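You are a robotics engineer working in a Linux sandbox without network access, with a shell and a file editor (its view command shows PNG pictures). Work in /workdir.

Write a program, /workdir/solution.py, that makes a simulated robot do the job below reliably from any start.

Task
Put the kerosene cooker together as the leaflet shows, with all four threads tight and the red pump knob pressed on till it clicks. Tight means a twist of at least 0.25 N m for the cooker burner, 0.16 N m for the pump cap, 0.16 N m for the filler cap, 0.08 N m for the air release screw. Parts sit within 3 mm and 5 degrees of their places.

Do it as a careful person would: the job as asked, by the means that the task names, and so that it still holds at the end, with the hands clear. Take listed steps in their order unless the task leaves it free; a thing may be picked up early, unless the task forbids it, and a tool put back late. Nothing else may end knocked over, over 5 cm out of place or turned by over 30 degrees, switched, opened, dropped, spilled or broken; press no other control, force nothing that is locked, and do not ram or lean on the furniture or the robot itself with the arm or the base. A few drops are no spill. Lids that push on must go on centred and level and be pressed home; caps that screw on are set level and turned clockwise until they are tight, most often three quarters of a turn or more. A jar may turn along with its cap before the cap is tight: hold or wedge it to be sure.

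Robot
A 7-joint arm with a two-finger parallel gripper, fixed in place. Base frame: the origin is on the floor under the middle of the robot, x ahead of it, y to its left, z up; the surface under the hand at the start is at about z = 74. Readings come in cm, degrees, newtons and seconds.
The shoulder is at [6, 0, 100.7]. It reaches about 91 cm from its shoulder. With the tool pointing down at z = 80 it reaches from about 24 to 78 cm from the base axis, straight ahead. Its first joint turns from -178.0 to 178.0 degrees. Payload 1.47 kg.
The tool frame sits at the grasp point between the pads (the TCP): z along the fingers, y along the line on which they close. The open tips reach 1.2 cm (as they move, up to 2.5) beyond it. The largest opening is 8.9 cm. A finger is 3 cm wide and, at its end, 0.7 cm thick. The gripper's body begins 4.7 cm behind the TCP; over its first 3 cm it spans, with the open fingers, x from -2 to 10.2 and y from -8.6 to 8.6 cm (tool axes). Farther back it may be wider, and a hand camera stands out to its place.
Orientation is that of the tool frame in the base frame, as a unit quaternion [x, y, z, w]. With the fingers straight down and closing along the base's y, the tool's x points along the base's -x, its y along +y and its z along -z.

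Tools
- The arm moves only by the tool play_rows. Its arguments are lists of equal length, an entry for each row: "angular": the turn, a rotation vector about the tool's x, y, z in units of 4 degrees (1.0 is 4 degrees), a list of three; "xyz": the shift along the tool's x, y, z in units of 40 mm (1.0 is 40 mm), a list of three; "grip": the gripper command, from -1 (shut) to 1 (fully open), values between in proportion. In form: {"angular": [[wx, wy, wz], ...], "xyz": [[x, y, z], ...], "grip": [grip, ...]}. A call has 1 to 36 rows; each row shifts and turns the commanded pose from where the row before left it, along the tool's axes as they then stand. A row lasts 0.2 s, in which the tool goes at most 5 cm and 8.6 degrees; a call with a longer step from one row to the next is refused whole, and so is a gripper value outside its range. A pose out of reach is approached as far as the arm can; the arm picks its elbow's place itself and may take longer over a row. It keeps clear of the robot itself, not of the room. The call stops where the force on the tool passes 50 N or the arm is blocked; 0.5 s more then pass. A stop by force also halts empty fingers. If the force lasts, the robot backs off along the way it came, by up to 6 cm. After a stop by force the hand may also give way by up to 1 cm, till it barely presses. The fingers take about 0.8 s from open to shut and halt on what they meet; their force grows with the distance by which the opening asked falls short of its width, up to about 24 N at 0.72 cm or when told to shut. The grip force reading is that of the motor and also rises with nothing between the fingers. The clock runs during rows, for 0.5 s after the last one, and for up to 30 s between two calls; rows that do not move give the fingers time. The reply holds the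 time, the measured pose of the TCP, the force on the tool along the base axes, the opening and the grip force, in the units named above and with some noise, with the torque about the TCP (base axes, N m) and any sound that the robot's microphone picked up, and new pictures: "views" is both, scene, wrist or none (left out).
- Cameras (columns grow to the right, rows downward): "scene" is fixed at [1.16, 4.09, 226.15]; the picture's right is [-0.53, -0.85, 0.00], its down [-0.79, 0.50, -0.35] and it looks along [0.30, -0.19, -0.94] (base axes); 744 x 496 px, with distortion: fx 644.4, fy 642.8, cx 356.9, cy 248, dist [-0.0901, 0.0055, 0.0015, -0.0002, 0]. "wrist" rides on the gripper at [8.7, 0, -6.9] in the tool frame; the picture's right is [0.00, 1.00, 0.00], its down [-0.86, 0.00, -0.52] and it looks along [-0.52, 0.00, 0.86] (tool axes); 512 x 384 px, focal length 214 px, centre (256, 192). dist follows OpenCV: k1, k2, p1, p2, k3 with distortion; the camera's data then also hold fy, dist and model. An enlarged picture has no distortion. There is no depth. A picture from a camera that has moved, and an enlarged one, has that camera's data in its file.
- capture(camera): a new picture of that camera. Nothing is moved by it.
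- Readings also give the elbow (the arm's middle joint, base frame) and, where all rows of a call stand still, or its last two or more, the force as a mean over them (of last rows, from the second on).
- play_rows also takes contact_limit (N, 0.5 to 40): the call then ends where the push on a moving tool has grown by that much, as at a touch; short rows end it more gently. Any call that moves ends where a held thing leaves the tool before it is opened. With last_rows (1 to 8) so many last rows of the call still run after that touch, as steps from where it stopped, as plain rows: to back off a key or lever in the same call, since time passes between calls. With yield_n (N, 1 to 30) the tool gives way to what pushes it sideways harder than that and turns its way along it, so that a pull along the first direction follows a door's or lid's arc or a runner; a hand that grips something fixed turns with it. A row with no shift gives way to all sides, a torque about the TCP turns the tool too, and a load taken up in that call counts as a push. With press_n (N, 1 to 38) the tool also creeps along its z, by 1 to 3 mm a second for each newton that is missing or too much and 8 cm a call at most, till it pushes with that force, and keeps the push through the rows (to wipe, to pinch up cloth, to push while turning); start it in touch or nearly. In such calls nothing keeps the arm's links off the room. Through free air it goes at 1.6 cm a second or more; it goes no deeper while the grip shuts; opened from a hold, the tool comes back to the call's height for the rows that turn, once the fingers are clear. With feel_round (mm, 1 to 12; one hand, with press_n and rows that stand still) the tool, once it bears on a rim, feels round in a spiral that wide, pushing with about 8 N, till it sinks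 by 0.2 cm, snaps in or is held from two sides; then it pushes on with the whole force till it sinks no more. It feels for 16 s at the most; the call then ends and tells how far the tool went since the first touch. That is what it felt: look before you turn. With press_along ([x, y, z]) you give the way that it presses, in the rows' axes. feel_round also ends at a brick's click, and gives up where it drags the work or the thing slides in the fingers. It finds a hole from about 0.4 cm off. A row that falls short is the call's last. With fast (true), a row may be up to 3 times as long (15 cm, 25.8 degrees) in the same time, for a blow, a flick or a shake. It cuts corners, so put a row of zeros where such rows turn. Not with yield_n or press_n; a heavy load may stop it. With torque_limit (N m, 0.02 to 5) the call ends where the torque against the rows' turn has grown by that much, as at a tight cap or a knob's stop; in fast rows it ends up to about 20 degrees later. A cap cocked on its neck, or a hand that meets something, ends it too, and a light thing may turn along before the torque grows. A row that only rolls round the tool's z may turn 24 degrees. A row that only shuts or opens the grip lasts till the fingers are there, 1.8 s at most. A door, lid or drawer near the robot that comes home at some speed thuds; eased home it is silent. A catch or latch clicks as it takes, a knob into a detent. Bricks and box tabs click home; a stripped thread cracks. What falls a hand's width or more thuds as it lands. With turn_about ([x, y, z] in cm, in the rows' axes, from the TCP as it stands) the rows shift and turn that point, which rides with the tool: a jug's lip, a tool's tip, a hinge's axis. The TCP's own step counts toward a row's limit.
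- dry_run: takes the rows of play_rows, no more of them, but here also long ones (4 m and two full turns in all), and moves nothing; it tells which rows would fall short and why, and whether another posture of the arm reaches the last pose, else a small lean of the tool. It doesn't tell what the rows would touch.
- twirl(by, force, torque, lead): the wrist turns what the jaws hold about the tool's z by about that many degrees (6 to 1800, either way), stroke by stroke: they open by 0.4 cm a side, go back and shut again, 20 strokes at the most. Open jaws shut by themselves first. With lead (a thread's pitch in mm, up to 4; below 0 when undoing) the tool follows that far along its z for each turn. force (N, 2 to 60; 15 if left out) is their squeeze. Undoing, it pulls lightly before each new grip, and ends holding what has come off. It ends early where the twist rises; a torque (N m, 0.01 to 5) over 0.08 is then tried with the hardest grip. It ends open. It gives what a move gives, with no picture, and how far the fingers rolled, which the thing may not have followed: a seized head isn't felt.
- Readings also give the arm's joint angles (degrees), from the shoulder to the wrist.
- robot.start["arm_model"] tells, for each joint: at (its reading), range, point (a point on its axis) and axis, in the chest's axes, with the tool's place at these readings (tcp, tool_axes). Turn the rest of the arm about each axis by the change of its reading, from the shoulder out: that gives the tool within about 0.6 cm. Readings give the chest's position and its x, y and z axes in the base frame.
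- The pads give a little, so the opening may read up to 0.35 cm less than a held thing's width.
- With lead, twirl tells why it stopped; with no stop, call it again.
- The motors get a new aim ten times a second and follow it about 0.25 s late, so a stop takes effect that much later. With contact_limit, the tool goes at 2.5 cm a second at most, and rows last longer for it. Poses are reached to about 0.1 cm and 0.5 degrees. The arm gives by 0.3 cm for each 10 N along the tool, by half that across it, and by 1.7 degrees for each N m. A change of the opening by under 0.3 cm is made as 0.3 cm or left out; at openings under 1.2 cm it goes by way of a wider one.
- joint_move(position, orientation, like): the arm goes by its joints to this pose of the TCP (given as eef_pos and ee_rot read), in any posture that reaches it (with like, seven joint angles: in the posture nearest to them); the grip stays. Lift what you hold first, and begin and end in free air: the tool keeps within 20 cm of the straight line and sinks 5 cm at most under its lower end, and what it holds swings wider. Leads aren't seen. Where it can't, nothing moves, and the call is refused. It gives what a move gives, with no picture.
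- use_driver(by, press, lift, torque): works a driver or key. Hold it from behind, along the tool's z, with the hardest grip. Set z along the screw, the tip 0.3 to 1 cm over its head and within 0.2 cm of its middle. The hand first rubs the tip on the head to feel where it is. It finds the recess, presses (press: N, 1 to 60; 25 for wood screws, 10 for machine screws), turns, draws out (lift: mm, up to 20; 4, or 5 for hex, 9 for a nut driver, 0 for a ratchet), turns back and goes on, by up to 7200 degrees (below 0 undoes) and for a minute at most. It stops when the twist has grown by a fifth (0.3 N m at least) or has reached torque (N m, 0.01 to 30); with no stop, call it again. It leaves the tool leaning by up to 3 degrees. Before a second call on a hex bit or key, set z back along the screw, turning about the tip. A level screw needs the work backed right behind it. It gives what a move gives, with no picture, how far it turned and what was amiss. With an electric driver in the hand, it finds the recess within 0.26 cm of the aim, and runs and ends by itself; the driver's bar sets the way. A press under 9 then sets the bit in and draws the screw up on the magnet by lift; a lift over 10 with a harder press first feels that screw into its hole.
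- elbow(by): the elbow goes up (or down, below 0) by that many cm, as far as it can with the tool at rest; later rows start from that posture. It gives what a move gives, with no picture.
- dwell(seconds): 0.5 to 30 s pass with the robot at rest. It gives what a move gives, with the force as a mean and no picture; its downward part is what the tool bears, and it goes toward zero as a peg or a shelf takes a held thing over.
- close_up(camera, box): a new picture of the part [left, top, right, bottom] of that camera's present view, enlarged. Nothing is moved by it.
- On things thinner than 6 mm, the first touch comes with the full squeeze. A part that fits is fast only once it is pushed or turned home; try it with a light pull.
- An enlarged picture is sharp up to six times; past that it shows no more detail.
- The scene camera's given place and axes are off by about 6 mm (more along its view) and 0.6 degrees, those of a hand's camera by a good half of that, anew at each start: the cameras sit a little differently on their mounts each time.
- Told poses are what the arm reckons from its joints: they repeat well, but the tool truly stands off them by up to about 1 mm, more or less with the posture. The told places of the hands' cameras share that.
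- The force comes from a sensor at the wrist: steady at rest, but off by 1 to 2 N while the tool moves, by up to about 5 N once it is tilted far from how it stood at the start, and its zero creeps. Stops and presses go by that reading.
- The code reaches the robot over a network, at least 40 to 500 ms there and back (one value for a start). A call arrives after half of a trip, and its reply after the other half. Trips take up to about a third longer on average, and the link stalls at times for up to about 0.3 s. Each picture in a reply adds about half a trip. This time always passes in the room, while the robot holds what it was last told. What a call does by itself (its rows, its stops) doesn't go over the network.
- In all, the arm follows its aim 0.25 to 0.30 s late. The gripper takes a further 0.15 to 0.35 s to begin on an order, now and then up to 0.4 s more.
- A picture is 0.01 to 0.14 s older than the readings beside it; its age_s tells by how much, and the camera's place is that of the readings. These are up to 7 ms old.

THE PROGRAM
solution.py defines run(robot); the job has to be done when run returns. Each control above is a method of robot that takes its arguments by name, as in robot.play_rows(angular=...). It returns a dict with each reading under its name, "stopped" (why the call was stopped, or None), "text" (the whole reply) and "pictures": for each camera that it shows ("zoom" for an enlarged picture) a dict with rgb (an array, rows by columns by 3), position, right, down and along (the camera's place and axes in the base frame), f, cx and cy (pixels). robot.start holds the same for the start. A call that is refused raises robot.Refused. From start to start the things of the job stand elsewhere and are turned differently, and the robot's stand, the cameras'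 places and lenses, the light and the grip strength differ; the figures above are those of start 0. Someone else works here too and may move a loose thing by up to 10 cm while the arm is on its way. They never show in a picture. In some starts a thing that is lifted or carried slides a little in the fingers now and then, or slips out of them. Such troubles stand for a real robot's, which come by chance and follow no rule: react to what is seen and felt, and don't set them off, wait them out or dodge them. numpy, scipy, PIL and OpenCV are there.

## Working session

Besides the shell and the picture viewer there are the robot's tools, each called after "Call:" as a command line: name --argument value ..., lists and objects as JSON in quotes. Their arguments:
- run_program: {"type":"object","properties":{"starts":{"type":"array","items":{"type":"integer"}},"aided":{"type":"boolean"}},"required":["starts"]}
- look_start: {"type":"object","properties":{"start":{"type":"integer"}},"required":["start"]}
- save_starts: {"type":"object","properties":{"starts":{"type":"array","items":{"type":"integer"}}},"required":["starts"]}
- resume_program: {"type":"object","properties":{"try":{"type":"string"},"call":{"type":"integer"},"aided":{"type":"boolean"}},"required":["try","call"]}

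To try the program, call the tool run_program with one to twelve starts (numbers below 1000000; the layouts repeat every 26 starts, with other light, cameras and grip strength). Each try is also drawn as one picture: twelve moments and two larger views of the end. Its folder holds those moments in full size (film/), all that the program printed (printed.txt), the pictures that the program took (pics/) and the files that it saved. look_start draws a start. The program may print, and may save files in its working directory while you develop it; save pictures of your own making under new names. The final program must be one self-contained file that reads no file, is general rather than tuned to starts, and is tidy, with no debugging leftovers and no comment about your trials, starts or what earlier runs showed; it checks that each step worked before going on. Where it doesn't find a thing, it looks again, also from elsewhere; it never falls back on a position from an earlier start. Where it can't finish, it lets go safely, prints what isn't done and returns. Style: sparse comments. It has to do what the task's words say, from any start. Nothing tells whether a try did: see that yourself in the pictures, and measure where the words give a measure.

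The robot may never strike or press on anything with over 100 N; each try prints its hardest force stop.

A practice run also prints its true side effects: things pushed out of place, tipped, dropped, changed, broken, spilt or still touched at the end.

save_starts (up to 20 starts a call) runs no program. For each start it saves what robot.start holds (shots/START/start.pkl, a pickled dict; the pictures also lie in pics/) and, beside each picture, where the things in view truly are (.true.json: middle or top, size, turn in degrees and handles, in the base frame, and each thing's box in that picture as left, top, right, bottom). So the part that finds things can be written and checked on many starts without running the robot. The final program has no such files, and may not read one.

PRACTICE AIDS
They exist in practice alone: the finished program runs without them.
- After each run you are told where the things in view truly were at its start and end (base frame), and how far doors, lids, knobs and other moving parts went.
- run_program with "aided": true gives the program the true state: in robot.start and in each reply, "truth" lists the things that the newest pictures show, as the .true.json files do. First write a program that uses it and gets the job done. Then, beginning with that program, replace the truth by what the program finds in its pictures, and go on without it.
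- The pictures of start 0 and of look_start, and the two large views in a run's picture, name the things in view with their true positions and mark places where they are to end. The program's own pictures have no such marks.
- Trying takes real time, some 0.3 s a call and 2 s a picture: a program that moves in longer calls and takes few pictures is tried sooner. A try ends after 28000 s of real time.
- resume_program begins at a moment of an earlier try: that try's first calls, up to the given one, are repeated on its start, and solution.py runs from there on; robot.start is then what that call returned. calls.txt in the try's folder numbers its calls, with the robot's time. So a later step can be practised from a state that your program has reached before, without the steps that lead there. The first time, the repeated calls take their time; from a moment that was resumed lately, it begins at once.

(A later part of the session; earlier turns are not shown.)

```bash
cd /workdir && cat src/e_arm.py src/f_parts.py
```

```text
# ---------------------------------------------------------------- the arm

CAMERA = pose([8.675, 0, -6.995], np.array([[0, 1, 0], [-0.8558, 0, -0.5173], [-0.5173, 0, 0.8558]]).T)
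WIDEST = 8.89
FOREARM = 6.5


def between(A, B, step=4.0, angle=8.0):
    """Evenly spaced poses from A (left out) to B."""
    shift, spin = B[:3, 3] - A[:3, 3], Rotation.from_matrix(A[:3, :3].T @ B[:3, :3]).as_rotvec(degrees=True)
    n = int(max(1, np.ceil(np.linalg.norm(shift) / step), np.ceil(np.linalg.norm(spin) / angle)))
    return [pose(shift * i / n) @ A @ twist(np.r_[0, 0, 0, spin * i / n]) for i in range(1, n + 1)]


class Arm:
    def __init__(self, robot):
        self.robot, self.state = robot, robot.start
        self.grip, self.resting = 1.0, False
        self.mount = np.zeros(6)
        self.lens = robot.start['pictures']['wrist']
        model = robot.start['arm_model']
        chest = pose(robot.start['chest position'], np.array(robot.start['chest axes']).T)
        self.zero, self.limits = np.array(model['at']), np.array(model['range'])
        self.pivots, self.axes = apply(chest, model['point']), unit(np.array(model['axis']) @ chest[:3, :3].T)
        self.tool = chest @ pose(model['tcp'], np.array(model['tool_axes']).T)
        self.shoulder = self.pivots[1]

    @property
    def pose(self):
        return pose(self.state['eef_pos'], Rotation.from_quat(self.state['ee_rot']).as_matrix())

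    @property
    def opening(self):
        return self.state['opening']

    def polar(self, T):
        """Bearing, distance and height of the tool, its yaw from the bearing, and its lean."""
        out = T[:3, 3] - self.shoulder
        yaw, lean = hand_angles(T)
        return np.array([heading(out), np.hypot(out[0], out[1]), T[2, 3], wrap(yaw - heading(out)), lean])

    def present(self):
        """polar() of the tool now, its yaw counted the way that the last joint is wound."""
        now = self.polar(self.pose)
        now[3] = wrap(now[3] + self.state['joint angles'][6]) - self.state['joint angles'][6]
        return now

    def from_polar(self, bearing, distance, height, yaw, lean):
        x, y, _ = self.shoulder + turn('z', bearing) @ [distance, 0, 0]
        return pose([x, y, height], hand_axes(bearing + yaw, lean))

    def wrist(self, T):
        """The way from the shoulder to the last joint but one, which stands beside the tool's axis."""
        out = T[:3, 3] - 24.67 * T[:3, 2] - self.shoulder
        return out - 7.6 * unit(out - (out @ T[:3, 2]) * T[:3, 2])

    def slack(self, T):
        """By how much the pose lies within the arm's reach."""
        out = self.wrist(T)
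        return min(64.9 - np.linalg.norm(out), np.linalg.norm(out) - 18, np.hypot(out[0], out[1]) - 11)

    def drawn_in(self, polar):
        """from_polar(), brought as much nearer to the shoulder as the arm's reach demands."""
        while self.slack(self.from_polar(*polar)) < 0.4 and polar[1] > 45:
            polar = polar - [0, 0.2, 0, 0, 0]
        return self.from_polar(*polar)

    def forearm(self, T):
        """Centres of balls of FOREARM's radius that wrap the wrist and the forearm."""
        out = self.wrist(T)
        return self.shoulder + np.array([out - s * (unit(out) - 0.25 * UP) for s in (0, 7, 14)])

    def links(self, joints):
        """The tool's pose, and each joint's point and axis."""
        T, points, axes = np.eye(4), [], []
        for point, axis, angle in zip(self.pivots, self.axes, joints - self.zero):
            points.append(apply(T, point))
            axes.append(T[:3, :3] @ axis)
            T = T @ pose(point) @ twist(np.r_[0, 0, 0, axis * angle]) @ pose(-point)
        return T @ self.tool, np.array(points), np.array(axes)

    def posture(self, T):
        """Joint angles for the pose with the elbow up, or None."""
        bearing, _, _, yaw, _ = self.polar(T)
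        joints = np.array([bearing, 17, 0, 86, 0, 69, -yaw])
        for i in range(50):
            now, points, axes = self.links(joints)
            error = np.r_[T[:3, 3] - now[:3, 3], 20 * cv2.Rodrigues(T[:3, :3] @ now[:3, :3].T)[0].ravel()]
            if i >= 12 and np.linalg.norm(error) < 0.02:
                return joints
            J = np.vstack([np.cross(axes, now[:3, 3] - points).T, 20 * axes.T])
            upright = np.array([0, 0, 1, 0, 0.25, 0, 0]) * (i < 12)
            step = np.linalg.solve(J.T @ J + np.diag(upright + 0.5), J.T @ error - upright * np.radians(joints))
            joints = joints + np.degrees(step) * min(1, 0.35 / (np.abs(step).max() + 1e-9))
            joints = np.clip(joints, self.limits[:, 0] + 4, self.limits[:, 1] - 4)
        return None

    def call(self, name, **arguments):
        self.state = getattr(self.robot, name)(**arguments)
        self.resting = name == 'dwell'
        return self.state

    def rest(self):
        if not self.resting:
            self.call('dwell', seconds=0.5)

    def follow(self, poses, **options):
        """Plays the poses as rows; returns why it stopped, or None."""
        for first in range(0, len(poses), 36):
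            path = [poses[first - 1] if first else self.pose] + poses[first:first + 36]
            steps = [inverse(A) @ B for A, B in zip(path, path[1:])]
            reply = self.call(
                'play_rows', xyz=[(s[:3, 3] / 4).tolist() for s in steps], grip=[self.grip] * len(steps),
                angular=[(Rotation.from_matrix(s[:3, :3]).as_rotvec(degrees=True) / 4).tolist() for s in steps],
                **options)
            if reply['stopped']:
                return reply['stopped']
            if not self.is_at(path[-1], 1.5):
                return 'fell short'
        return None

    def is_at(self, goal, within):
        error = inverse(goal) @ self.pose
        return np.linalg.norm(error[:3, 3]) < within and np.abs(error[:3, :3] - np.eye(3)).max() < within / 10

    def move(self, goal, step, **options):
        return self.follow(between(self.pose, goal, step), **options)

    def rise(self, height, step=2.0):
        """Goes straight up, or as nearly so as the arm reaches."""
        now, n = self.polar(self.pose), int(np.ceil(height / step))
        return self.follow([self.drawn_in(now + [0, 0, height * (i + 1) / n, 0, 0]) for i in range(n)])

    def edge_to(self, goal):
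        """Goes there slowly, ready to stop at a touch."""
        stop = self.move(goal, 0.5, contact_limit=8)
        if stop:
            raise Trouble(f'something is in the way ({stop})')

    def sink_to(self, height, force):
        """Goes down to that height, or until it touches something."""
        return self.move(raised(self.pose, height - self.pose[2, 3]), 0.15, contact_limit=force)

    def settle(self, goal, point=(0, 0, 0), within=0.06):
        """Nudges the tool until the point that rides with it is right over its goal: the joints stick."""
        for _ in range(4):
            self.rest()
            error = apply(goal, point) - apply(self.pose, point)
            if np.hypot(error[0], error[1]) < within:
                return
            self.move(pose(error * [0.7, 0.7, 0]) @ self.pose, 1.0)

    def open(self, width):
        self.grip = float(np.clip(2 * width / WIDEST - 1, -1, 1))
        self.call('play_rows', angular=[[0, 0, 0]], xyz=[[0, 0, 0]], grip=[self.grip])

    def roll(self, degrees, step, lead=0.0, **options):
        """Turns about the tool's z, clockwise from above, and sinks by lead."""
        n = int(np.ceil(abs(degrees) / step))
        return self.call('play_rows', angular=[[0, 0, degrees / n / 4]] * n, xyz=[[0, 0, lead / n / 4]] * n,
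                         grip=[self.grip] * n, **options)['stopped']

    def press(self, force, rows=10, **options):
        """Pushes straight down with that force."""
        return self.call('play_rows', angular=[[0, 0, 0]] * rows, xyz=[[0, 0, 0]] * rows, grip=[self.grip] * rows,
                         press_n=force, press_along=(-self.pose[2, :3]).tolist(), **options)

    def straighten(self):
        """Brings the elbow back up if it has wandered."""
        joints = self.posture(self.pose)
        if joints is not None and np.abs(joints - self.state['joint angles']).max() > 25:
            with contextlib.suppress(self.robot.Refused):
                if self.pose[2, 3] > TABLE + 30:
                    self.call('joint_move', position=self.state['eef_pos'], orientation=self.state['ee_rot'],
                              like=joints.tolist())
                else:
                    self.call('elbow', by=20)

    def snap(self, *rows):
        """One picture, pieced together from rows of equal close-ups."""
        self.rest()
        tiles = [[self.robot.close_up(camera='wrist', box=[float(b) for b in window])['pictures']['zoom']
                  for window in row] for row in rows]
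        data = dict(tiles[0][0], rgb=np.vstack([np.hstack([tile['rgb'] for tile in row]) for row in tiles]))
        tool = np.array([data['right'], data['down'], data['along']]).T @ CAMERA[:3, :3].T
        data['position'] = self.pose[:3, 3] + tool @ CAMERA[:3, 3]
        return Picture(data, self.mount, gripper(self.opening).at(self.pose))

    def overview(self):
        return self.snap(*[[(x, y, x + 160, y + 120) for x in (96, 256)] for y in (0, 120, 240)])

    def look(self, points, margin):
        """A close-up round the points, or None if they are out of view."""
        q = apply(inverse(self.pose @ CAMERA @ twist(self.mount)), np.reshape(points, (-1, 3)))
        if q[:, 2].min() < 2:
            return None
        size = np.array(self.lens['rgb'].shape[1::-1])
        uv = self.lens['f'] * q[:, :2] / q[:, 2:] + [self.lens['cx'], self.lens['cy']]
        pad = (self.lens['f'] * margin * np.linalg.norm(q, axis=1) / q[:, 2] ** 2)[:, None]
        low, high = np.clip((uv - pad).min(0), 0, size), np.clip((uv + pad).max(0), 0, size)
        if not ((uv.mean(0) > 0) & (uv.mean(0) < size)).all():
            return None
        half = size / 2 * np.clip(((high - low) / size).max(), 1 / 6, 1)
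        middle = np.clip((low + high) / 2, half, size - half)
        return self.snap([np.clip(np.r_[middle - half, middle + half], 0, np.r_[size, size])])



# ---------------------------------------------------------------- the parts and their grips

LEANS = (0, 8, 15, 22, 28, 34, -8, -16, -24, 42)


class Grip:
    """How the fingers take a thing that rests on the table: by that width, at point, their lowest corner at
    the height low. sides are the ways that the hand may face, if it matters; rest is how the thing lies."""

    def __init__(self, width, low, point=(0, 0), sides=None, rest=np.eye(4), leans=LEANS):
        self.width, self.low, self.point, self.sides, self.rest, self.leans = width, low, point, sides, rest, leans

    def tool(self, yaw, lean):
        """The tool's pose in the thing's frame."""
        R, aside = hand_axes(yaw, lean), -0.9 * np.clip(lean / 20, -1, 1) if abs(lean) < 45 else -1.45
        height = self.low + (1.45 - abs(aside)) * abs(np.sin(np.radians(lean)))
        return inverse(self.rest) @ pose(np.r_[self.point, height] - R @ [aside, 0, finger_tip(self.width)], R)


class Lie(Looks):
    """A way that a round part lies: tipped by an angle, the point middle of its axis at a height. The fingers
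    carry it by its widest place, at that point. Or they take it by width, their rear corner so far under and along
    its axis, and turn it up by flip."""

    def __init__(self, shape, colour, patch, tipped, widest, width, corner, flip=90, **options):
        angle, middle, height = tipped
        rest = pose(height * UP, turn('x', angle)) @ pose(-middle * UP)
        super().__init__(shape, colour, max(height, 0.8), *patch, rest=rest, spin=180 * (angle < 180), **options)
        _, y, z = apply(rest, [0, -corner[0], corner[1]])
        self.carry = Grip(widest, max(0.12, height - 0.9), (0, 0), (90, -90), rest)
        self.lever = Grip(width, z, (0, y), (90,), rest, (max(58, flip - 38),))
        self.flip = flip

    def flip_poses(self, T):
        """The tool's poses that turn the part lying at T up, with its lowest edge on the table."""
        take = T @ self.lever.tool(90, self.lever.leans[0])
        pivot = pose((T @ inverse(self.rest))[:3, 3], take[:3, :3])
        swings = [pivot @ pose(R=turn('y', -a)) @ inverse(pivot) for a in np.linspace(0, self.flip, 17)[1:]]
        return [take] + [raised(S @ take, TABLE - apply(S @ T, self.shape.edges[:, :3])[:, 2].min()) for S in swings]


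def on_side(shape, colour, radius, bore, height):
    whole = Shape([shape.edges, circle(radius, 0), circle(bore, 0)], shape.solids, [(radius, 0.1, height - 0.3)])
    return Lie(whole, colour, disc(min(radius, height)), (90, height / 2, radius), 2 * radius, 2 * radius,
               (min(radius - 0.12, 1.45), 1.7))


class Thread:
    """The twist that is asked, how far it screws down and its pitch, and the grip and stroke that turn it."""

    def __init__(self, twist, depth, pitch, grip=None, stroke=240):
        self.twist, self.depth, self.pitch, self.grip, self.stroke = twist, depth, pitch, grip, stroke
        self.degrees = 360 * depth / pitch


class Part:
    """seat: its foot's place on the body; entry: how far above that it first meets anything; marks: what it
    passes on its way down; symmetry: the turn that leaves it the same; snap: how far it has to be pressed."""

    def __init__(self, name, shape, grip, seat, entry, marks, symmetry=15, thread=None, snap=0.0):
        self.name, self.shape, self.grip, self.seat = name, shape, grip, pose(seat)
        self.entry, self.marks, self.symmetry, self.thread, self.snap = entry, marks, symmetry, thread, snap
        self.loose = thread.depth if thread else snap
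        self.radius = np.hypot(*shape.edges[:, :2].T).max()
        self.height = shape.edges[:, 2].max()

    def lie(self, T):
        """The way that it lies in that pose, or None if it stands."""
        lies = [looks for looks in ANY_LOOKS[self.name] if isinstance(looks, Lie) and tilt(T) > 45]
        return min(lies, key=lambda lie: abs(tilt(lie.rest) - tilt(T)), default=None)

    def balls(self):
        """Balls that wrap it, in its own frame."""
        if self.shape is PAN_SUPPORT:
            return np.array([(*(turn('z', a) @ [7.5, y, 1]), 1.4) for a in (0, 90, 180, 270)
                             for y in np.arange(-7.5, 7, 2.5)])
        r = min(self.radius, 1.0)
        ring = [turn('z', a) @ [self.radius - r, 0, 0] for a in range(0, 360, 45 if self.radius > 1 else 360)]
        return np.array([(x, y, z, 1.2 * r) for x, y, _ in ring for z in np.arange(0.5 * r, self.height, 1.2)])


PARTS = [
    Part('spirit cup', CUP, Grip(5.4, 0.25), (0, 0, 5.2), 1.7, ['stud']),
    Part('burner', BURNER, Grip(4.6, 4.5), (0, 0, 5.5), 1.4, ['stud'], thread=Thread(0.25, 0.6, 0.15)),
    Part('inner cap', INNER_CAP, Grip(2.4, 1.4), (0, 0, 10.1), 1.3, ['burner']),
    Part('outer cap', OUTER_CAP, Grip(3.8, 1.5), (0, 0, 10.1), 2.6, ['burner']),
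    Part('wind ring', WIND_RING, Grip(5.56, 0.8), (0, 0, 9.8), 3.5, ['burner']),
    *[Part(leg, LEG, Grip(1.2, 10.3), (*s, 1.2), 4.0, [f'socket {leg[-1]}']) for leg, s in zip(LEGS, SOCKETS)],
    Part('pan support', PAN_SUPPORT, Grip(0.5, 0.55, (4.85, 0), (0, 180)), (0, 0, 14.0), 1.4, LEGS, 90),
    Part('air screw', AIR_SCREW, Grip(2.96, 1.2, sides=(90, -90)), (*VALVE, 11.2), 1.0, ['valve'],
         thread=Thread(0.08, 0.6, 0.1, Grip(0.5, 1.3), 180)),
    Part('filler cap', FILLER_CAP, Grip(3.2, 0.25), (*FILLER, 11.1), 1.0, ['filler'], thread=Thread(0.16, 0.3, 0.1)),
    Part('plunger', PLUNGER, Grip(0.68, 7.7), (*PUMP, 6.0), 6.2, ['pump']),
    Part('pump cap', PUMP_CAP, Grip(3.2, 0.25), (*PUMP, 11.2), 4.6, ['plunger', 'pump'], thread=Thread(0.16, 0.3, 0.1)),
    Part('knob', KNOB, Grip(2.6, 0.3), (*PUMP, 14.75), 1.1, ['plunger'], snap=0.2),
]
PART = {part.name: part for part in PARTS}
NECK = Grip(2.0, 10.9)

SHAPES = {'body': BODY, 'holder': HOLDER, 'block': BLOCK, 'leaflet': LEAFLET, **{p.name: p.shape for p in PARTS}}
MARKS = dict(zip(['stud', 'valve', 'filler', 'pump', 'socket 1', 'socket 2', 'socket 3', 'socket 4'], FITTINGS))
STOCK = {'holder': {leg: pose([x, 0, 0.6]) for leg, x in zip(LEGS, LEG_HOLES)}, 'block': {'plunger': pose([0, 0, 0.6])}}

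LOOKS = {
    'body': [Looks(BODY, 'green', 6, *slab(5.2, 9.9), 360, (17.2, 0))],
    'leaflet': [Looks(LEAFLET, 'paper', 0, *slab(3, 21.5), 360, (3, 0))],
    'holder': [Looks(HOLDER, 'wood', 3.3, *slab(10.5, 3), 180)],
    'block': [Looks(BLOCK, 'wood', 3.7, *slab(2.8, 2.8), 90)],
    'pan support': [Looks(PAN_SUPPORT, 'steel', 1, PAN_SUPPORT.at(pose([0, 0, -1])), 12, 90)],
    'knob': [Looks(KNOB, 'red', 1.5, *disc(1.3))],
    'burner': [Looks(BURNER, 'brass', 4.5, *disc(2.8))],
    'spirit cup': [Looks(CUP, 'brass', 1, *disc(2.7))],
    'pump cap': [Looks(PUMP_CAP, 'brass', 1.2, *disc(1.6))],
    'air screw': [Looks(AIR_SCREW, 'brass', 1.3, *disc(1.0), spin=90),
                  Lie(AIR_SCREW, 'brass', disc(1.2), (112, 2.05, 0.44), 2.96, 2.96, (0.39, 2), 96, centre=(0, 0.7))],
    'wind ring': [Looks(WIND_RING, 'steel', 1.8, *disc(2.8))],
    'outer cap': [Looks(OUTER_CAP, 'steel', 2.5, *disc(1.9))],
    'filler cap': [Looks(FILLER_CAP, 'steel', 1.2, *disc(1.6))],
    'inner cap': [Looks(INNER_CAP, 'steel', 2, *disc(1.2))],
}
FALLEN = {
    **dict.fromkeys(LEGS, [Looks(LEG, 'steel', 13, *disc(0.65)),
                           Lie(LEG, 'steel', slab(0.6, 7), (90, 7, 0.6), 1.2, 1.2, (0.48, 8), symmetry=360)]),
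    'plunger': [Looks(PLUNGER, 'brass', 2.8, *disc(0.85)),
                Lie(WHOLE_PLUNGER, 'brass', disc(0.85), (91, 2.25, 0.84), 1.7, 1.7, (0.7, 2.2), 91)],
    'burner': [Lie(WHOLE_BURNER, 'brass', disc(2.6), (67.5, 4.15, 2.76), 5.8, 4.6, (1.45, 4.95), 67.5, centre=(0, 0.5)),
               Lie(WHOLE_BURNER, 'brass', disc(2.6), (111, 4.15, 2.76), 5.8, 4.6, (1.45, 6.8), 42, centre=(0, 0.5)),
               Lie(WHOLE_BURNER, 'brass', disc(2.8), (180, 4.15, 1.65), 5.8, 2.56, (0.3, 1.8), 100)],
    'inner cap': [on_side(INNER_CAP, 'steel', 1.2, 0.9, 2.5)],
    'outer cap': [on_side(OUTER_CAP, 'steel', 1.9, 1.55, 3.17)],
    'wind ring': [on_side(WIND_RING, 'steel', 2.78, 2.38, 2.6)],
    'filler cap': [on_side(FILLER_CAP, 'steel', 1.6, 1.1, 1.6)],
    'pump cap': [on_side(PUMP_CAP, 'brass', 1.6, 1.25, 1.45)],
    'knob': [on_side(KNOB, 'red', 1.3, 0.4, 1.9)],
}
ANY_LOOKS = {name: LOOKS.get(name, []) + FALLEN.get(name, []) for name in SHAPES}
ALIKE = [['body'], ['leaflet'], ['holder'], ['block'], ['pan support'], ['knob'], LEGS, ['plunger'],
         ['burner', 'spirit cup', 'pump cap', 'air screw'], ['wind ring', 'outer cap', 'filler cap', 'inner cap']]
```

```bash
cd /workdir && cat src/g_scene.py
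```

```text
# ---------------------------------------------------------------- where things are, and the ways between them

class Scene:
    def __init__(self, arm):
        self.arm = arm
        self.where = {}
        self.carrier = {}
        self.load = None
        self.tint = self.inland = None

    def scenery(self, *left_out):
        places = {**self.where, self.load[0].name: self.held_pose()} if self.load else self.where
        return sum((SHAPES[name].at(T) for name, T in places.items() if name not in left_out), Shape())

    def carried_by(self, name):
        return [rider for rider, carrier in self.carrier.items() if carrier == name]

    def place(self, name, T):
        """Notes where a thing is; what it carries goes with it."""
        if name in self.where:
            for rider in self.carried_by(name):
                self.where[rider] = T @ inverse(self.where[name]) @ self.where[rider]
        else:
            for rider, seat in STOCK.get(name, {}).items():
                self.where[rider], self.carrier[rider] = T @ seat, name
        self.where[name] = T

    def held_pose(self):
        return self.arm.pose @ self.load[1]

    # ---- room to move

    def room(self, poses, balls, scenery):
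        """For each pose of the tool, the least gap from the scenery to the balls and the forearm."""
        points = np.array([np.vstack([apply(T, balls[:, :3]), self.arm.forearm(T)]) for T in poses])
        return (scenery.distance(points) - np.r_[balls[:, 3], [FOREARM] * 3]).min(1)

    def gaps(self, tools, opening, scenery):
        """The same for a hand that comes straight down to each of those poses."""
        return np.min([self.room([raised(T, h) for T in tools], hand_balls(opening), scenery)
                       for h in np.arange(0, 14, 1.5)], 0)

    def best_tool(self, tools, opening, scenery, lift):
        """Of these poses of the tool, the one with most room and reach up to lift above it, and its worth."""
        arm = self.arm
        rated = [(min(arm.slack(T), arm.slack(raised(T, lift))), abs(arm.polar(T)[3]), T) for T in tools]
        rated = [r for r in rated if r[0] > 0.7 and r[1] < 160]
        if not rated:
            return -np.inf, None
        worth = [6 * min(gap - 0.3, 0) + min(gap, 1.5) + 0.3 * min(slack, 3) - yaw / 300
                 for gap, (slack, yaw, _) in zip(self.gaps([T for _, _, T in rated], opening, scenery), rated)]
        return max(worth), rated[int(np.argmax(worth))][2]

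    def plan_put(self, part, tool, opening, seat, symmetry):
        """The best pose of the tool that stands the part on the seat, and its worth."""
        nested = [name for name in self.carried_by('body') if apart(self.where[name], seat) < 1 and name != 'pan support']
        return self.best_tool([seat @ pose(R=turn('z', a)) @ tool for a in range(0, 360, symmetry)],
                              opening + 1.2, self.scenery(part.name, *nested), part.entry + 5)

    def plan(self, part, grip, seat, symmetry, coming=Shape()):
        """The tool's pose at the part from which it is best brought to the seat."""
        here, best = self.where[part.name], (-np.inf, None)
        repeats = [pose(R=turn('z', a)) for a in range(0, 360, 360 if grip.sides and grip.point[0] == 0 else part.symmetry)]
        for lean in grip.leans:
            for side in grip.sides or (0,):
                tool = grip.tool(side, lean)
                worth, take = self.best_tool([here @ R @ tool for R in repeats], grip.width + 1.6,
                                             self.scenery(part.name) + coming, max(7, part.entry + 2))
                worth += self.plan_put(part, tool, grip.width, seat, symmetry)[0] - abs(lean) / 12
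                if worth > best[0]:
                    best = worth, take
            if best[0] > 3.6:
                break
        if best[1] is None:
            raise Trouble(f'the {part.name} is out of reach')
        return best[1]

    def bulk(self):
        """Balls that wrap the hand and its load, and the scenery without that load."""
        balls = hand_balls(self.arm.opening)
        if not self.load:
            return balls, self.scenery()
        part, held = self.load
        return np.vstack([balls, np.c_[apply(held, part.balls()[:, :3]), part.balls()[:, 3]]]), self.scenery(part.name)

    def from_edge(self, T):
        """How far that place lies within the table's edge."""
        return self.inland[tuple(np.round((T[:2, 3] - CELLS[0, 0]) / CELL).astype(int))]

    def way_round(self, a, b, inward, balls, scenery):
        """Poses up from a, round the shoulder and down to b. A load is lifted no sooner than it has to be."""
        length = np.hypot(np.radians(b[0] - a[0]) * max(a[1], b[1]), b[1] - a[1]) + 2 * abs(inward)
        n = int(max(1, np.ceil(length / 2.8), np.ceil((abs(b[0] - a[0] + b[3] - a[3]) + abs(b[4] - a[4])) / 7.5)))
        track = np.linspace(a, b, n + 1) - np.outer(np.sin(np.linspace(0, np.pi, n + 1)), [0, inward, 0, 0, 0])
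        track[:, 2], track[-1, 2], blocked = a[2], max(a[2], b[2]), np.arange(n + 1)
        while len(blocked) and track[blocked, 2].max() < 122:
            blocked = blocked[self.room([self.arm.drawn_in(p) for p in track[blocked]], balls, scenery) < 2]
            track[blocked, 2] += 2
        heights = np.maximum.accumulate(track[:, 2])
        track[:, 2] = [max(heights[i:] - np.arange(n + 1 - i) * (3 if self.load else 0)) for i in range(n + 1)]
        up, down = ([np.r_[end[:2], z, end[3:]] for z in np.arange(end[2] + 3, top, 3)]
                    for end, top in ((a, track[0, 2]), (b, track[-1, 2])))
        return [self.arm.drawn_in(p) for p in (*up, *track, *down[::-1])]

    def route(self, goal):
        """The lowest clear way to the goal; with a load it keeps over the table."""
        arm, (balls, scenery) = self.arm, self.bulk()

        def worth(way):
            edge = min(self.from_edge(T) for T in way) if self.load else 6
            return 6 * min(self.room(way, balls, scenery).min(), 1.8) + 30 * min(min(map(arm.slack, way)), 0.3) \
                + 2 * min(edge, 6) - np.mean([T[2, 3] for T in way]) / 2 - len(way) / 3

        way = max((self.way_round(arm.present(), arm.polar(goal), inward, balls, scenery) for inward in (0, 8, 16)),
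                  key=worth)
        stops = [arm.pose, *way, goal]
        return [T for A, B in zip(stops, stops[1:]) if np.abs(A - B).max() > 1e-3 for T in between(A, B)]

    def travel(self, goal):
        for _ in range(3):
            way, landing = self.route(goal), []
            while len(way) > 1 and way[-1][2, 3] < min(way[-2][2, 3] - 0.1, TABLE + 28):
                landing.insert(0, way.pop())
            stop = self.arm.follow(way) or self.arm.follow(landing, contact_limit=10)
            if stop not in (None, 'fell short'):
                raise Trouble(f'stopped on the way ({stop})')
            self.arm.straighten()
            if self.arm.is_at(goal, 0.6):
                return
        raise Trouble('the arm does not get to its goal')

    # ---- looking

    def overview(self):
        picture = self.arm.overview()
        if self.load:
            picture.hand += self.load[0].shape.at(self.held_pose())
        return picture

    def peer(self, T, height, aside=0):
        """Takes the camera to where it looks down on that place from about that height."""
        bearing, distance = self.arm.polar(T)[:2]
        near = np.clip(distance - max(0, height - 24), 33, 62)
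        self.travel(self.arm.drawn_in(np.array([bearing + aside, near, TABLE + height, 0,
                                                np.clip(1.6 * (distance - near), 0, 25)])))

    def sweep(self, distance=52, height=118, lean=25):
        """Overviews round the arm, as far as the table goes."""
        survey, first = Survey(self.tint), self.arm.present()[0]
        for step in (30, -30):
            bearing = first
            while step > 0 and not survey.views or self.goes_on(survey, bearing + 0.8 * step):
                bearing += step if survey.views else 0
                self.travel(self.arm.from_polar(bearing, distance, height, 0, lean))
                survey.add(self.overview())
        self.tint = survey.table
        return survey

    def goes_on(self, survey, bearing):
        ray = self.arm.shoulder[:2] + np.outer(np.arange(30, 86), turn('z', bearing)[:2, 0])
        return abs(bearing) < 150 and survey.share('bare', 0, ray[None]).sum() > 6

    def note(self, survey, names, catalogue=LOOKS):
        """Notes the named things that the survey shows, and gives those that it does not."""
        missing = []
        for group in ALIKE:
            wanted = [name for name in group if name in names]
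            if wanted:
                loads = {name: sum((SHAPES[rider].at(inverse(self.where[name]) @ self.where[rider])
                                    for rider in self.carried_by(name)), Shape()) for name in wanted}
                others = self.scenery(*wanted, *[rider for name in wanted for rider in self.carried_by(name)])
                found = survey.find(loads, others, catalogue)
                for name, T in found.items():
                    if name == 'holder' and name in self.where and T[:3, 0] @ self.where[name][:3, 0] < 0:
                        T = T @ pose(R=turn('z', 180))
                    self.place(name, T)
                missing += [name for name in wanted if name not in found]
        return missing

    def seek(self, names, catalogue=LOOKS):
        """Looks for things near where they last were, then all over the table from several distances."""
        if names[0] in self.where:
            survey = Survey(self.tint)
            for aside in (-10, 10):
                self.peer(self.where[names[0]] @ inverse(catalogue[names[0]][0].offset), 36, aside)
                survey.add(self.overview())
            names = self.note(survey, names, catalogue)
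        for view in ((52, 118, 25), (62, 108, 20), (36, 112, 25)):
            if names:
                names = self.note(self.sweep(*view), names, catalogue)
        if names:
            raise Trouble(f'not found: {", ".join(names)}')

    def calibrate(self):
        """Finds the hand camera's true seat, and the body exactly."""
        arm, body, pictures = self.arm, self.where['body'], []
        bearing, distance = arm.polar(body @ pose([5, 0, 0]))[:2]
        for aside, yaw in ((12, 0), (12, 115), (-12, -115)):
            self.travel(arm.from_polar(bearing + aside, np.clip(distance, 35, 60), TABLE + 31, yaw, 0))
            for fitting in FITTINGS:
                picture = arm.look(apply(body, fitting[1]), 3.2)
                if picture is not None:
                    pictures.append((picture, fitting))
        mount, body = calibrate(pictures, body)
        if np.abs(mount).max() > 2:
            raise Trouble('the views of the body do not agree')
        arm.mount = mount
        self.place('body', body)

    def sight(self, shape, T, span, owner, **options):
        """Takes a close-up of the shape, which belongs to the thing named owner, and fits it."""
        picture = self.arm.look(apply(T, shape.edges[:, :3]), 0.3 + max(span[:2]))
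        if picture is None:
            return Match([], shape, T, span)
        return locate([picture], shape, T, span, others=self.scenery(owner), **options)
```

```bash
cd /workdir && cat src/h_job.py
```

```text
# ---------------------------------------------------------------- the job

class Lost(Trouble):
    """A thing is not where it was."""

    def __init__(self, name):
        super().__init__(f'the {name} is not where it was')
        self.name = name


class Job(Scene):
    def __init__(self, arm):
        super().__init__(arm)
        self.grip = self.grasp = None
        self.turned, self.drawn = {}, False

    def prepare(self):
        survey = self.sweep()
        if self.note(survey, ['body']):
            self.seek(['body'])
        self.calibrate()
        for picture, _ in survey.views:
            picture.camera = picture.told @ twist(self.arm.mount)
        self.inland = survey.table_top()
        missing = self.note(survey, [name for name in LOOKS if name != 'body'])
        if set(missing) - {'leaflet'}:
            self.seek([name for name in missing if name != 'leaflet'])

    def draw_near(self):
        """Slides the body a little towards the arm if an upright hand would not reach the tank's threads."""
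        arm, body = self.arm, self.where['body']
        bearing, far = max((arm.polar(body @ pose([*s, 0]))[:2] for s in (VALVE, PUMP)), key=lambda p: p[1])
        if far < 68.5 or self.drawn:
            return
        others = self.scenery('body', *self.carried_by('body'))
        rim = lines([(-8.6, -8.6, 0.5), (22.3, -9.7, 0.5), (22.3, 9.7, 0.5), (-8.6, 8.6, 0.5)], 1, True)[:, :3]
        shift = max((turn('z', bearing + aside) @ [-min(far - 66, 4.3), 0, 0] for aside in (0, 15, -15, 30, -30)),
                    key=lambda s: round(min(others.distance(apply(body, rim) + s).min(), 0.5), 1))
        neck = body @ pose([*FILLER, 0])
        takes = [neck @ NECK.tool(bearing - heading(body[:3, 0]), lean) for lean in NECK.leans]
        take = next(T for T in takes if arm.slack(raised(T, 7)) > 0.7)
        arm.open(NECK.width + 1.6)
        self.travel(raised(take, 7))
        take = pose([*self.find_mark('filler') - neck[:2, 3], 0]) @ take
        arm.edge_to(raised(take, 2))
        self.close_on(take, NECK.width, 'body')
        arm.move(pose(shift) @ take, 0.2)
        self.drawn = True
        arm.open(NECK.width + 1.6)
        arm.rise(6)
        self.seek(['body'])

    # ---- taking hold and letting go

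    def sight_part(self, part, span):
        T = self.where[part.name]
        lie = part.lie(T)
        spin = 8 if lie and lie.spin or part.shape is AIR_SCREW else 2 if part.shape is PAN_SUPPORT else 0
        pivot = pose((T @ inverse(lie.rest) if lie else T)[:3, 3])
        return self.sight((lie or part).shape, T, [span, span, 0, 0, 0, spin * span], part.name, pivot=pivot)

    def check(self, part, span):
        """Looks closely at a part that is about to be taken."""
        match = self.sight_part(part, span)
        if match.score < CLEAR:
            raise Lost(part.name)
        self.where[part.name] = match.pose
        return match.pose

    def close_on(self, take, width, name):
        arm = self.arm
        arm.settle(take)
        arm.move(take, 0.3, contact_limit=6)
        if arm.pose[2, 3] > take[2, 3] + 0.3:
            raise Lost(name)
        arm.open(0)
        if abs(arm.opening - width) > 0.4:
            arm.open(max(width, arm.opening) + 1.6)
            raise Lost(name)

    def pick(self, part, grip, take):
        arm = self.arm
        tool = inverse(self.where[part.name]) @ take
        clear = apply(self.where[part.name], part.shape.edges[:, :3])[:, 2].max() - (take @ [0, 0, 2.5, 1])[2]
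        arm.open(grip.width + 1.6)
        self.travel(raised(take, max(7, clear + 2)))
        arm.edge_to(raised(self.check(part, 1.2) @ tool, clear + 1))
        self.close_on(self.check(part, 0.4) @ tool, grip.width, part.name)
        self.grasp = inverse(pose(arm.pose[:3, 3], hand_axes(*hand_angles(arm.pose)))) @ self.where[part.name]
        self.load, self.grip, self.turned[part.name] = (part, self.grasp), grip, 0
        self.carrier.pop(part.name, None)
        if arm.rise(5, 1.0):
            arm.rest()
        self.still_held()

    def still_held(self):
        if self.load and self.arm.opening < max(0.2, self.grip.width - 0.6):
            part = self.load[0]
            self.where[part.name], self.load = self.held_pose(), None
            raise Lost(part.name)

    def in_hand(self):
        """Looks at how the part sits between the fingers: as it was taken, sunk and tipped, or slid any way."""
        arm, part = self.arm, self.load[0]
        arm.rest()
        self.still_held()
        T = arm.pose @ self.grasp
        pad = pose(apply(arm.pose, [0, 0, finger_tip(arm.opening) - 0.7]), turn('z', hand_angles(arm.pose)[0]))
        best = self.sight((part.lie(T) or part).shape, T, [0, 0.12, 0, 0, 0, 0], part.name, pivot=pad)
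        sunk, slid = (locate(best.pictures, best.shape, T, [x, 0.12, 1.2, 0, 12, 0], pivot=pad, others=best.others,
                             cost=[0.35, 0, 0.1, 0, 0.025, 0]) for x in (0, 0.8))
        if sunk.score > max(best.score, CLEAR) and (abs(sunk.x[2]) > 0.12 or abs(sunk.x[4]) > 1.5):
            best = sunk
        if slid.score > max(best.score + 0.08, CLEAR):
            best = slid
        self.load = part, inverse(arm.pose) @ best.pose

    def release(self, T):
        self.where[self.load[0].name], self.load = T, None
        self.arm.open(self.arm.opening + 1.2)

    # ---- setting parts in their places

    def mark(self, name):
        """The shape and pose of a fitting of the body or a part on it, and the thing that it belongs to."""
        if name in MARKS:
            shape, (x, y, _) = MARKS[name]
            return shape, self.where['body'] @ pose([x, y, 0]), 'body'
        return SPIGOT if name in LEGS else SHAPES[name], self.where[name], name

    def find_mark(self, name):
        shape, T, owner = self.mark(name)
        match = self.sight(shape, T, [1, 1, 0, 0, 0, 0], owner)
        if match.score < CLEAR:
            raise Lost('body')
        if owner in ('body', 'burner'):
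            self.place('body', pose(match.pose[:3, 3] - T[:3, 3]) @ self.where['body'])
        return match.pose[:2, 3]

    def viewpoint(self, put):
        """A pose of the tool over put from which the held part leaves its marks in sight."""
        (part, held), (balls, scenery) = self.load, self.bulk()
        lowest, ahead, rated = np.clip(2.2 + 1.6 * part.radius, 4.5, 7), turn('z', hand_angles(put)[0])[:, 0], []
        for back, extra in itertools.product((0, 1.5, 3, 4.5), (0, 2, 4)):
            G = pose((part.entry + lowest + extra) * UP - back * ahead) @ put
            eye, blocks = (G @ CAMERA)[:3, 3], (gripper(self.arm.opening) + part.shape.at(held)).at(G)
            seen = []
            for shape, T, owner in map(self.mark, part.marks):
                points = shape.at(T).outline(eye)[:, :3]
                seen.append(1 - np.mean(blocks.hides(points, eye, True) | self.scenery(owner, part.name).hides(points, eye)))
            gap = self.room(between(raised(put, part.entry + 1), G, 1.5), balls, scenery).min()
            rated.append((min(np.mean(seen), 0.9) - 0.015 * (back + extra) + min(gap - 0.3, self.arm.slack(G) - 0.6, 0), G))
        return max(rated, key=lambda r: r[0])[1]

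    def aim(self, part):
        """Looks at what the part goes on, and gives its seat as each of those marks places it."""
        if part.marks is not LEGS:
            spots = [self.find_mark(mark) for mark in part.marks]
            seat = self.where['body'] @ part.seat
            return [pose([*spot, seat[2, 3]], seat[:3, :3]) for spot in spots]
        pairs = []
        for leg in LEGS:
            with contextlib.suppress(Lost):
                pairs.append(((self.where['body'] @ PART[leg].seat)[:2, 3], self.find_mark(leg)))
        if len(pairs) < 2:
            raise Lost('body')
        was, now = np.array(pairs).transpose(1, 0, 2)
        angle = np.angle(np.vdot((was - was.mean(0)) @ [1, 1j], (now - now.mean(0)) @ [1, 1j]), True)
        return [pose([*now.mean(0), 0], turn('z', angle)) @ pose([*-was.mean(0), 0]) @ self.where['body'] @ part.seat]

    def goal_for(self, seat):
        """The tool's pose that stands the held part on the seat, turned as little as may be."""
        T = self.held_pose()
        R = Rotation.align_vectors([UP], [T[:3, 2]])[0].as_matrix() @ T[:3, :3]
        if self.load[0].shape is PAN_SUPPORT:
            R = seat[:3, :3] @ turn('z', 90 * round(heading((seat[:3, :3].T @ R)[:, 0]) / 90))
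        return pose(seat[:3, 3], R) @ inverse(self.load[1])

    def lower(self, goals, entry):
        """Lowers the held part past each mark in turn until it touches; gives how far it stays above its goal."""
        arm = self.arm
        arm.edge_to(raised(goals[0], entry + 0.6))
        for goal in goals:
            arm.settle(goal, self.load[1][:3, 3])
            if arm.sink_to(goal[2, 3] + (-0.8 if goal is goals[-1] else 1.5), 5):
                break
        self.still_held()
        return arm.pose[2, 3] - goals[-1][2, 3]

    def put_on(self, part):
        """Lowers the held part on to its seat, and lets go once it has sunk as far as it should."""
        arm = self.arm
        _, put = self.plan_put(part, inverse(self.load[1]), arm.opening, self.where['body'] @ part.seat, part.symmetry)
        if put is None:
            raise Trouble(f'the seat of the {part.name} is out of reach')
        above, play = self.viewpoint(put), 0.25 if part.loose else 0.4
        for attempt in range(3):
            self.travel(above)
            self.in_hand()
            seats = [raised(seat, part.loose) for seat in self.aim(part)]
            goals = [self.goal_for(seat) for seat in seats]
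            high = self.lower(goals, part.entry - part.loose)
            if attempt and high > play:
                arm.press(8, feel_round=3)
                self.still_held()
                high = arm.pose[2, 3] - goals[-1][2, 3]
            if -0.65 < high < play:
                self.release(pose(seats[-1][:3, 3], turn('z', heading(self.held_pose()[:3, 0]))))
                self.carrier[part.name] = 'body'
                return
            arm.rise(part.entry - high + 1.5, 0.7)
        raise Lost('body')

    def stroke(self, part, degrees, zero):
        """Turns it on by those degrees, slowly near the thread's end; gives whether it has come tight."""
        arm, thread = self.arm, part.thread
        enough = 1.25 * thread.twist + 0.04
        while degrees > 1:
            free, start = thread.degrees - 60 - self.turned[part.name], arm.present()[3]
            angle, step = (min(degrees, free), 15) if free > 15 else (min(degrees, 140), 4)
            stopped = arm.roll(angle, step, thread.pitch * angle / 360, torque_limit=enough)
            self.turned[part.name] += start - arm.present()[3]
            degrees -= angle
            if stopped:
                for _ in range(12):
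                    arm.rest()
                    if arm.state['moment'][2] - zero > enough:
                        return True
                    arm.roll(0.7, 0.35)
                break
        return False

    def tighten(self, part):
        """Turns it clockwise, stroke by stroke, until the wrist feels more than the twist asked."""
        arm, thread, T = self.arm, part.thread, self.where[part.name]
        grip, wide, half = thread.grip or part.grip, part.grip.width + 1.2, thread.stroke / 2
        first = (heading(T[:3, 0]) - arm.polar(T)[0] + 30) % 180 - 30 if thread.grip else half
        level = pose(T[:3, 3]) @ grip.tool(hand_angles(arm.pose)[0], 0)
        arm.open(wide)
        if arm.pose[2, 3] > level[2, 3] + 3:
            self.travel(raised(level, 5))
        arm.edge_to(level)
        arm.roll(arm.present()[3] - first, 24)
        arm.settle(T)
        for _ in range(int(1.5 * thread.degrees / thread.stroke) + 3):
            zero = arm.state['moment'][2]
            arm.open(0)
            if abs(arm.opening - grip.width) > 0.4:
                break
            if self.stroke(part, arm.present()[3] + half, zero):
                if self.turned[part.name] < thread.stroke / 2:
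                    arm.roll(-self.turned[part.name] - 15, 10)
                    arm.open(wide)
                    del self.carrier[part.name]
                    raise Trouble('it sits cocked on its thread')
                self.where[part.name] = pose(raised(T, -thread.depth)[:3, 3], turn('z', hand_angles(arm.pose)[0]))
                arm.open(wide)
                return
            arm.open(wide)
            arm.roll(-180 if thread.grip else arm.present()[3] - half, 24)
        arm.open(wide)
        raise Lost(part.name)

    def press_home(self, part):
        """Presses on its top with the shut fingers until it clicks."""
        arm, T = self.arm, self.where[part.name]
        tools = ([pose(T[:3, 3] + part.height * UP, hand_axes(yaw, lean)) @ pose([min(lean, 1.2), 0, -finger_tip(0)])
                  for yaw in range(0, 360, 15)] for lean in (0, 8, 15))
        tops = (self.best_tool(group, 0, self.scenery(part.name), 1.5)[1] for group in tools)
        top = next((G for G in tops if G is not None), None)
        if top is None:
            raise Trouble(f'the {part.name} is out of reach')
        arm.rise(4, 1.0)
        arm.open(0)
        self.travel(raised(top, 1.5))
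        arm.settle(top)
        arm.sink_to(top[2, 3] - 0.6, 4)
        for force in (20, 30, 38):
            if re.search('heard:.*(snap|click)', arm.press(force)['text']):
                arm.rise(1.5, 0.3)
                arm.open(part.grip.width + 1.2)
                self.where[part.name] = raised(T, -part.snap)
                return
        raise Trouble(f'the {part.name} did not click')

    def confirm(self, part):
        """Draws back, and looks whether the part sits in its place."""
        self.arm.rise(6)
        match = self.sight_part(part, 0.7)
        if match.score < CLEAR or np.hypot(*match.x[:2]) > 0.4:
            raise Lost(part.name)

    # ---- moving parts on the table

    def frame(self):
        """The legs and the pan support as they will stand."""
        return sum((SHAPES[name].at(self.where['body'] @ PART[name].seat) for name in (*LEGS, 'pan support')), Shape())

    def flip_room(self, lie, T, scenery):
        """The room that the hand has to turn up a part that lies at T; its foot has to point away from the arm."""
        poses = [raised(G, h) for G in lie.flip_poses(T)[::4] for h in (0.5, 5)]
        _, distance, _, yaw, _ = self.arm.polar(poses[0])
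        if distance < 38 or abs(yaw) > 12 or min(map(self.arm.slack, poses)) < 1:
            return -np.inf
        return self.room(poses, hand_balls(lie.lever.width + 1.6), scenery).min()

    def free_spot(self, part):
        """A place near the part with room to take it up again, or to turn it up if it lies."""
        arm, here, scenery, spots = self.arm, self.where[part.name], self.scenery(part.name) + self.frame(), []
        lie, balls = part.lie(here), part.balls()[:, :3]
        for bearing, distance in itertools.product(range(-140, 141, 4), (42, 46, 50, 54, 58)):
            T = standing(*arm.from_polar(bearing, distance, 0, 0, 0)[:2, 3], bearing - 90)
            if self.from_edge(T) > 6:
                if lie:
                    room, T = self.flip_room(lie, T @ lie.rest, scenery), T @ lie.rest
                else:
                    room = self.gaps([T @ part.grip.tool(90, 0)], part.grip.width + 1.6, scenery)[0]
                spots.append((min(4, room, scenery.distance(apply(T, balls)).min() - 1) - apart(T, here) / 100, T))
        if not spots:
            raise Trouble('there is no free place on the table')
        return max(spots, key=lambda spot: spot[0])[1]

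    def set_down(self, spot):
        arm, put = self.arm, spot @ inverse(self.load[1])
        arm.edge_to(raised(put, 0.8))
        arm.sink_to(put[2, 3] - 0.6, 3)
        self.still_held()
        self.release(spot)
        arm.rise(6, 1.0)

    def lay(self, spot):
        """Takes the held part to that place on the table."""
        self.travel(raised(spot @ inverse(self.load[1]), 5))
        self.in_hand()
        self.set_down(spot)

    def shift(self, part):
        """Carries a part to a free place. One that lies the wrong way round is turned half way only."""
        here, spot = self.where[part.name], self.free_spot(part)
        lie, askew = part.lie(here), wrap(heading(here[:3, 0]) - self.arm.polar(here)[0] + 90)
        grip, symmetry = (lie.carry, 360) if lie else (part.grip, part.symmetry)
        if lie and abs(askew) > 135:
            spot = spot @ inverse(lie.rest) @ pose(R=turn('z', 90 * np.sign(askew))) @ lie.rest
        self.pick(part, grip, self.plan(part, grip, spot, symmetry))
        if not lie:
            spot = self.plan_put(part, inverse(self.grasp), grip.width, spot, symmetry)[1] @ self.grasp
        self.lay(spot)

    def make_room(self):
        """Moves the parts that the legs and the pan support would hem in."""
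        for part in map(PART.get, ('air screw', 'filler cap', 'pump cap', 'knob')):
            here = self.where[part.name]
            grip = part.lie(here).carry if part.lie(here) else part.grip
            if self.frame().distance(here[:3, 3] + 15 * UP) < 12:
                takes = [here @ grip.tool(yaw, lean) for yaw in grip.sides or range(0, 360, 15) for lean in (0, 8, 15)]
                if self.best_tool(takes, grip.width + 1.6, self.frame(), 7)[0] < 1.5:
                    self.shift(part)

    def turn_up(self, part, lie):
        """Takes a lying part with the hand leant one way, and sets it down with the hand leant the other."""
        for _ in range(2):
            if self.flip_room(lie, self.where[part.name], self.scenery(part.name)) < 2:
                self.shift(part)
        self.pick(part, lie.lever, lie.flip_poses(self.where[part.name])[0])
        poses = lie.flip_poses(self.where[part.name])
        stop = self.arm.follow([raised(G, 4) for G in poses[1:]])
        self.still_held()
        if stop:
            raise Trouble(f'the {part.name} could not be turned up ({stop})')
        if part.height > 8:
            self.in_hand()
        end = poses[-1] @ inverse(poses[0]) @ self.where[part.name]
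        self.set_down(end)
        if tilt(end) > 45:
            self.make_out(part)
        else:
            self.where[part.name] = standing(end[0, 3], end[1, 3], heading(end[:3, 0]))

    # ---- when something is amiss

    def stands_at(self, part, T, carrier):
        """Goes and looks whether the part stands there."""
        self.peer(T, max(24, T[2, 3] - TABLE + part.height + 10))
        match = self.sight(part.shape, T, [0.6, 0.6, 0, 0, 0, 90 if part.shape is AIR_SCREW else 0], part.name)
        if match.score > CLEAR + 0.07:
            self.where[part.name], self.carrier[part.name] = pose(T[:3, 3], match.pose[:3, :3]), carrier
        return part.name in self.carrier

    def make_out(self, part):
        """Looks from two sides at how a part stands or lies on the table."""
        half, pictures, fits = part.height / 2 * UP, [], []
        middle = apply(self.where[part.name], half)
        spot = standing(middle[0], middle[1], self.arm.polar(pose(middle))[0] - 90)
        for aside in (-10, 10):
            self.peer(spot, 23, aside)
            pictures.append(self.arm.look(middle, 2 + max(part.radius, part.height / 2)))
        for looks in ANY_LOOKS[part.name]:
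            T = spot @ pose(apply(looks.rest, half) * [-1, -1, 0]) @ looks.rest
            fits.append(locate([p for p in pictures if p], looks.shape, T, [2, 2, 0, 0, 0, looks.spin],
                               pivot=spot, others=self.scenery(part.name)))
        self.where[part.name] = max(fits, key=lambda match: match.score).pose

    def find_again(self, name):
        """Looks for a thing in its place on the body, then in its stand, then on the table."""
        self.carrier.pop(name, None)
        if name in PART:
            seat = raised(self.where['body'] @ PART[name].seat, PART[name].loose)
            if apart(self.where[name], seat) < 6 and self.stands_at(PART[name], seat, 'body'):
                return
        for stand, stock in STOCK.items():
            if name in stock:
                self.seek([stand])
                if self.stands_at(PART[name], self.where[stand] @ stock[name], stand):
                    return
        self.seek([name], ANY_LOOKS)
        if len(ANY_LOOKS[name]) > 1:
            self.make_out(PART[name])

    def recover(self, trouble):
        """Draws back, and looks for what was missed."""
        self.arm.rise(np.clip(TABLE + 30 - self.arm.pose[2, 3], 0.1, 8), 1.0)
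        try:
            self.still_held()
        except Lost as lost:
            trouble = lost
        if isinstance(trouble, Lost):
            self.find_again(trouble.name)

    def withdraw(self):
        """Puts back what is still held, and takes the open hand clear."""
        with contextlib.suppress(Trouble, self.arm.robot.Refused):
            self.recover(None)
            if self.load:
                self.lay(self.where[self.load[0].name])
        if not self.load:
            self.arm.open(WIDEST)
        self.arm.rise(np.clip(TABLE + 32 - self.arm.pose[2, 3], 0.1, 15))

    # ---- the steps

    def fit(self, part):
        if self.load and self.grip is not part.grip:
            self.lay(self.where[self.load[0].name])
        if not self.load and self.carrier.get(part.name) != 'body':
            self.draw_near()
            if part.name == LEGS[0]:
                self.make_room()
            for _ in range(3):
                if lie := part.lie(self.where[part.name]):
                    self.turn_up(part, lie)
            self.pick(part, part.grip, self.plan(part, part.grip, self.where['body'] @ part.seat, part.symmetry))
        if self.load:
            self.put_on(part)
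        if part.thread:
            self.tighten(part)
        if part.snap:
            self.press_home(part)
        self.confirm(part)

    def do(self, part):
        trouble = None
        for _ in range(6):
            try:
                if trouble:
                    self.recover(trouble)
                return self.fit(part)
            except Trouble as new:
                print(f'{part.name}: {new}')
                trouble = new
        raise trouble


def run(robot):
    job, left = Job(Arm(robot)), list(PARTS)
    try:
        job.prepare()
        while left:
            job.do(left[0])
            left.pop(0)
        print('The cooker is put together.')
    except Exception as trouble:
        print(f'Stopped: {trouble}. Not fitted: {", ".join(part.name for part in left)}.')
    job.withdraw()
```

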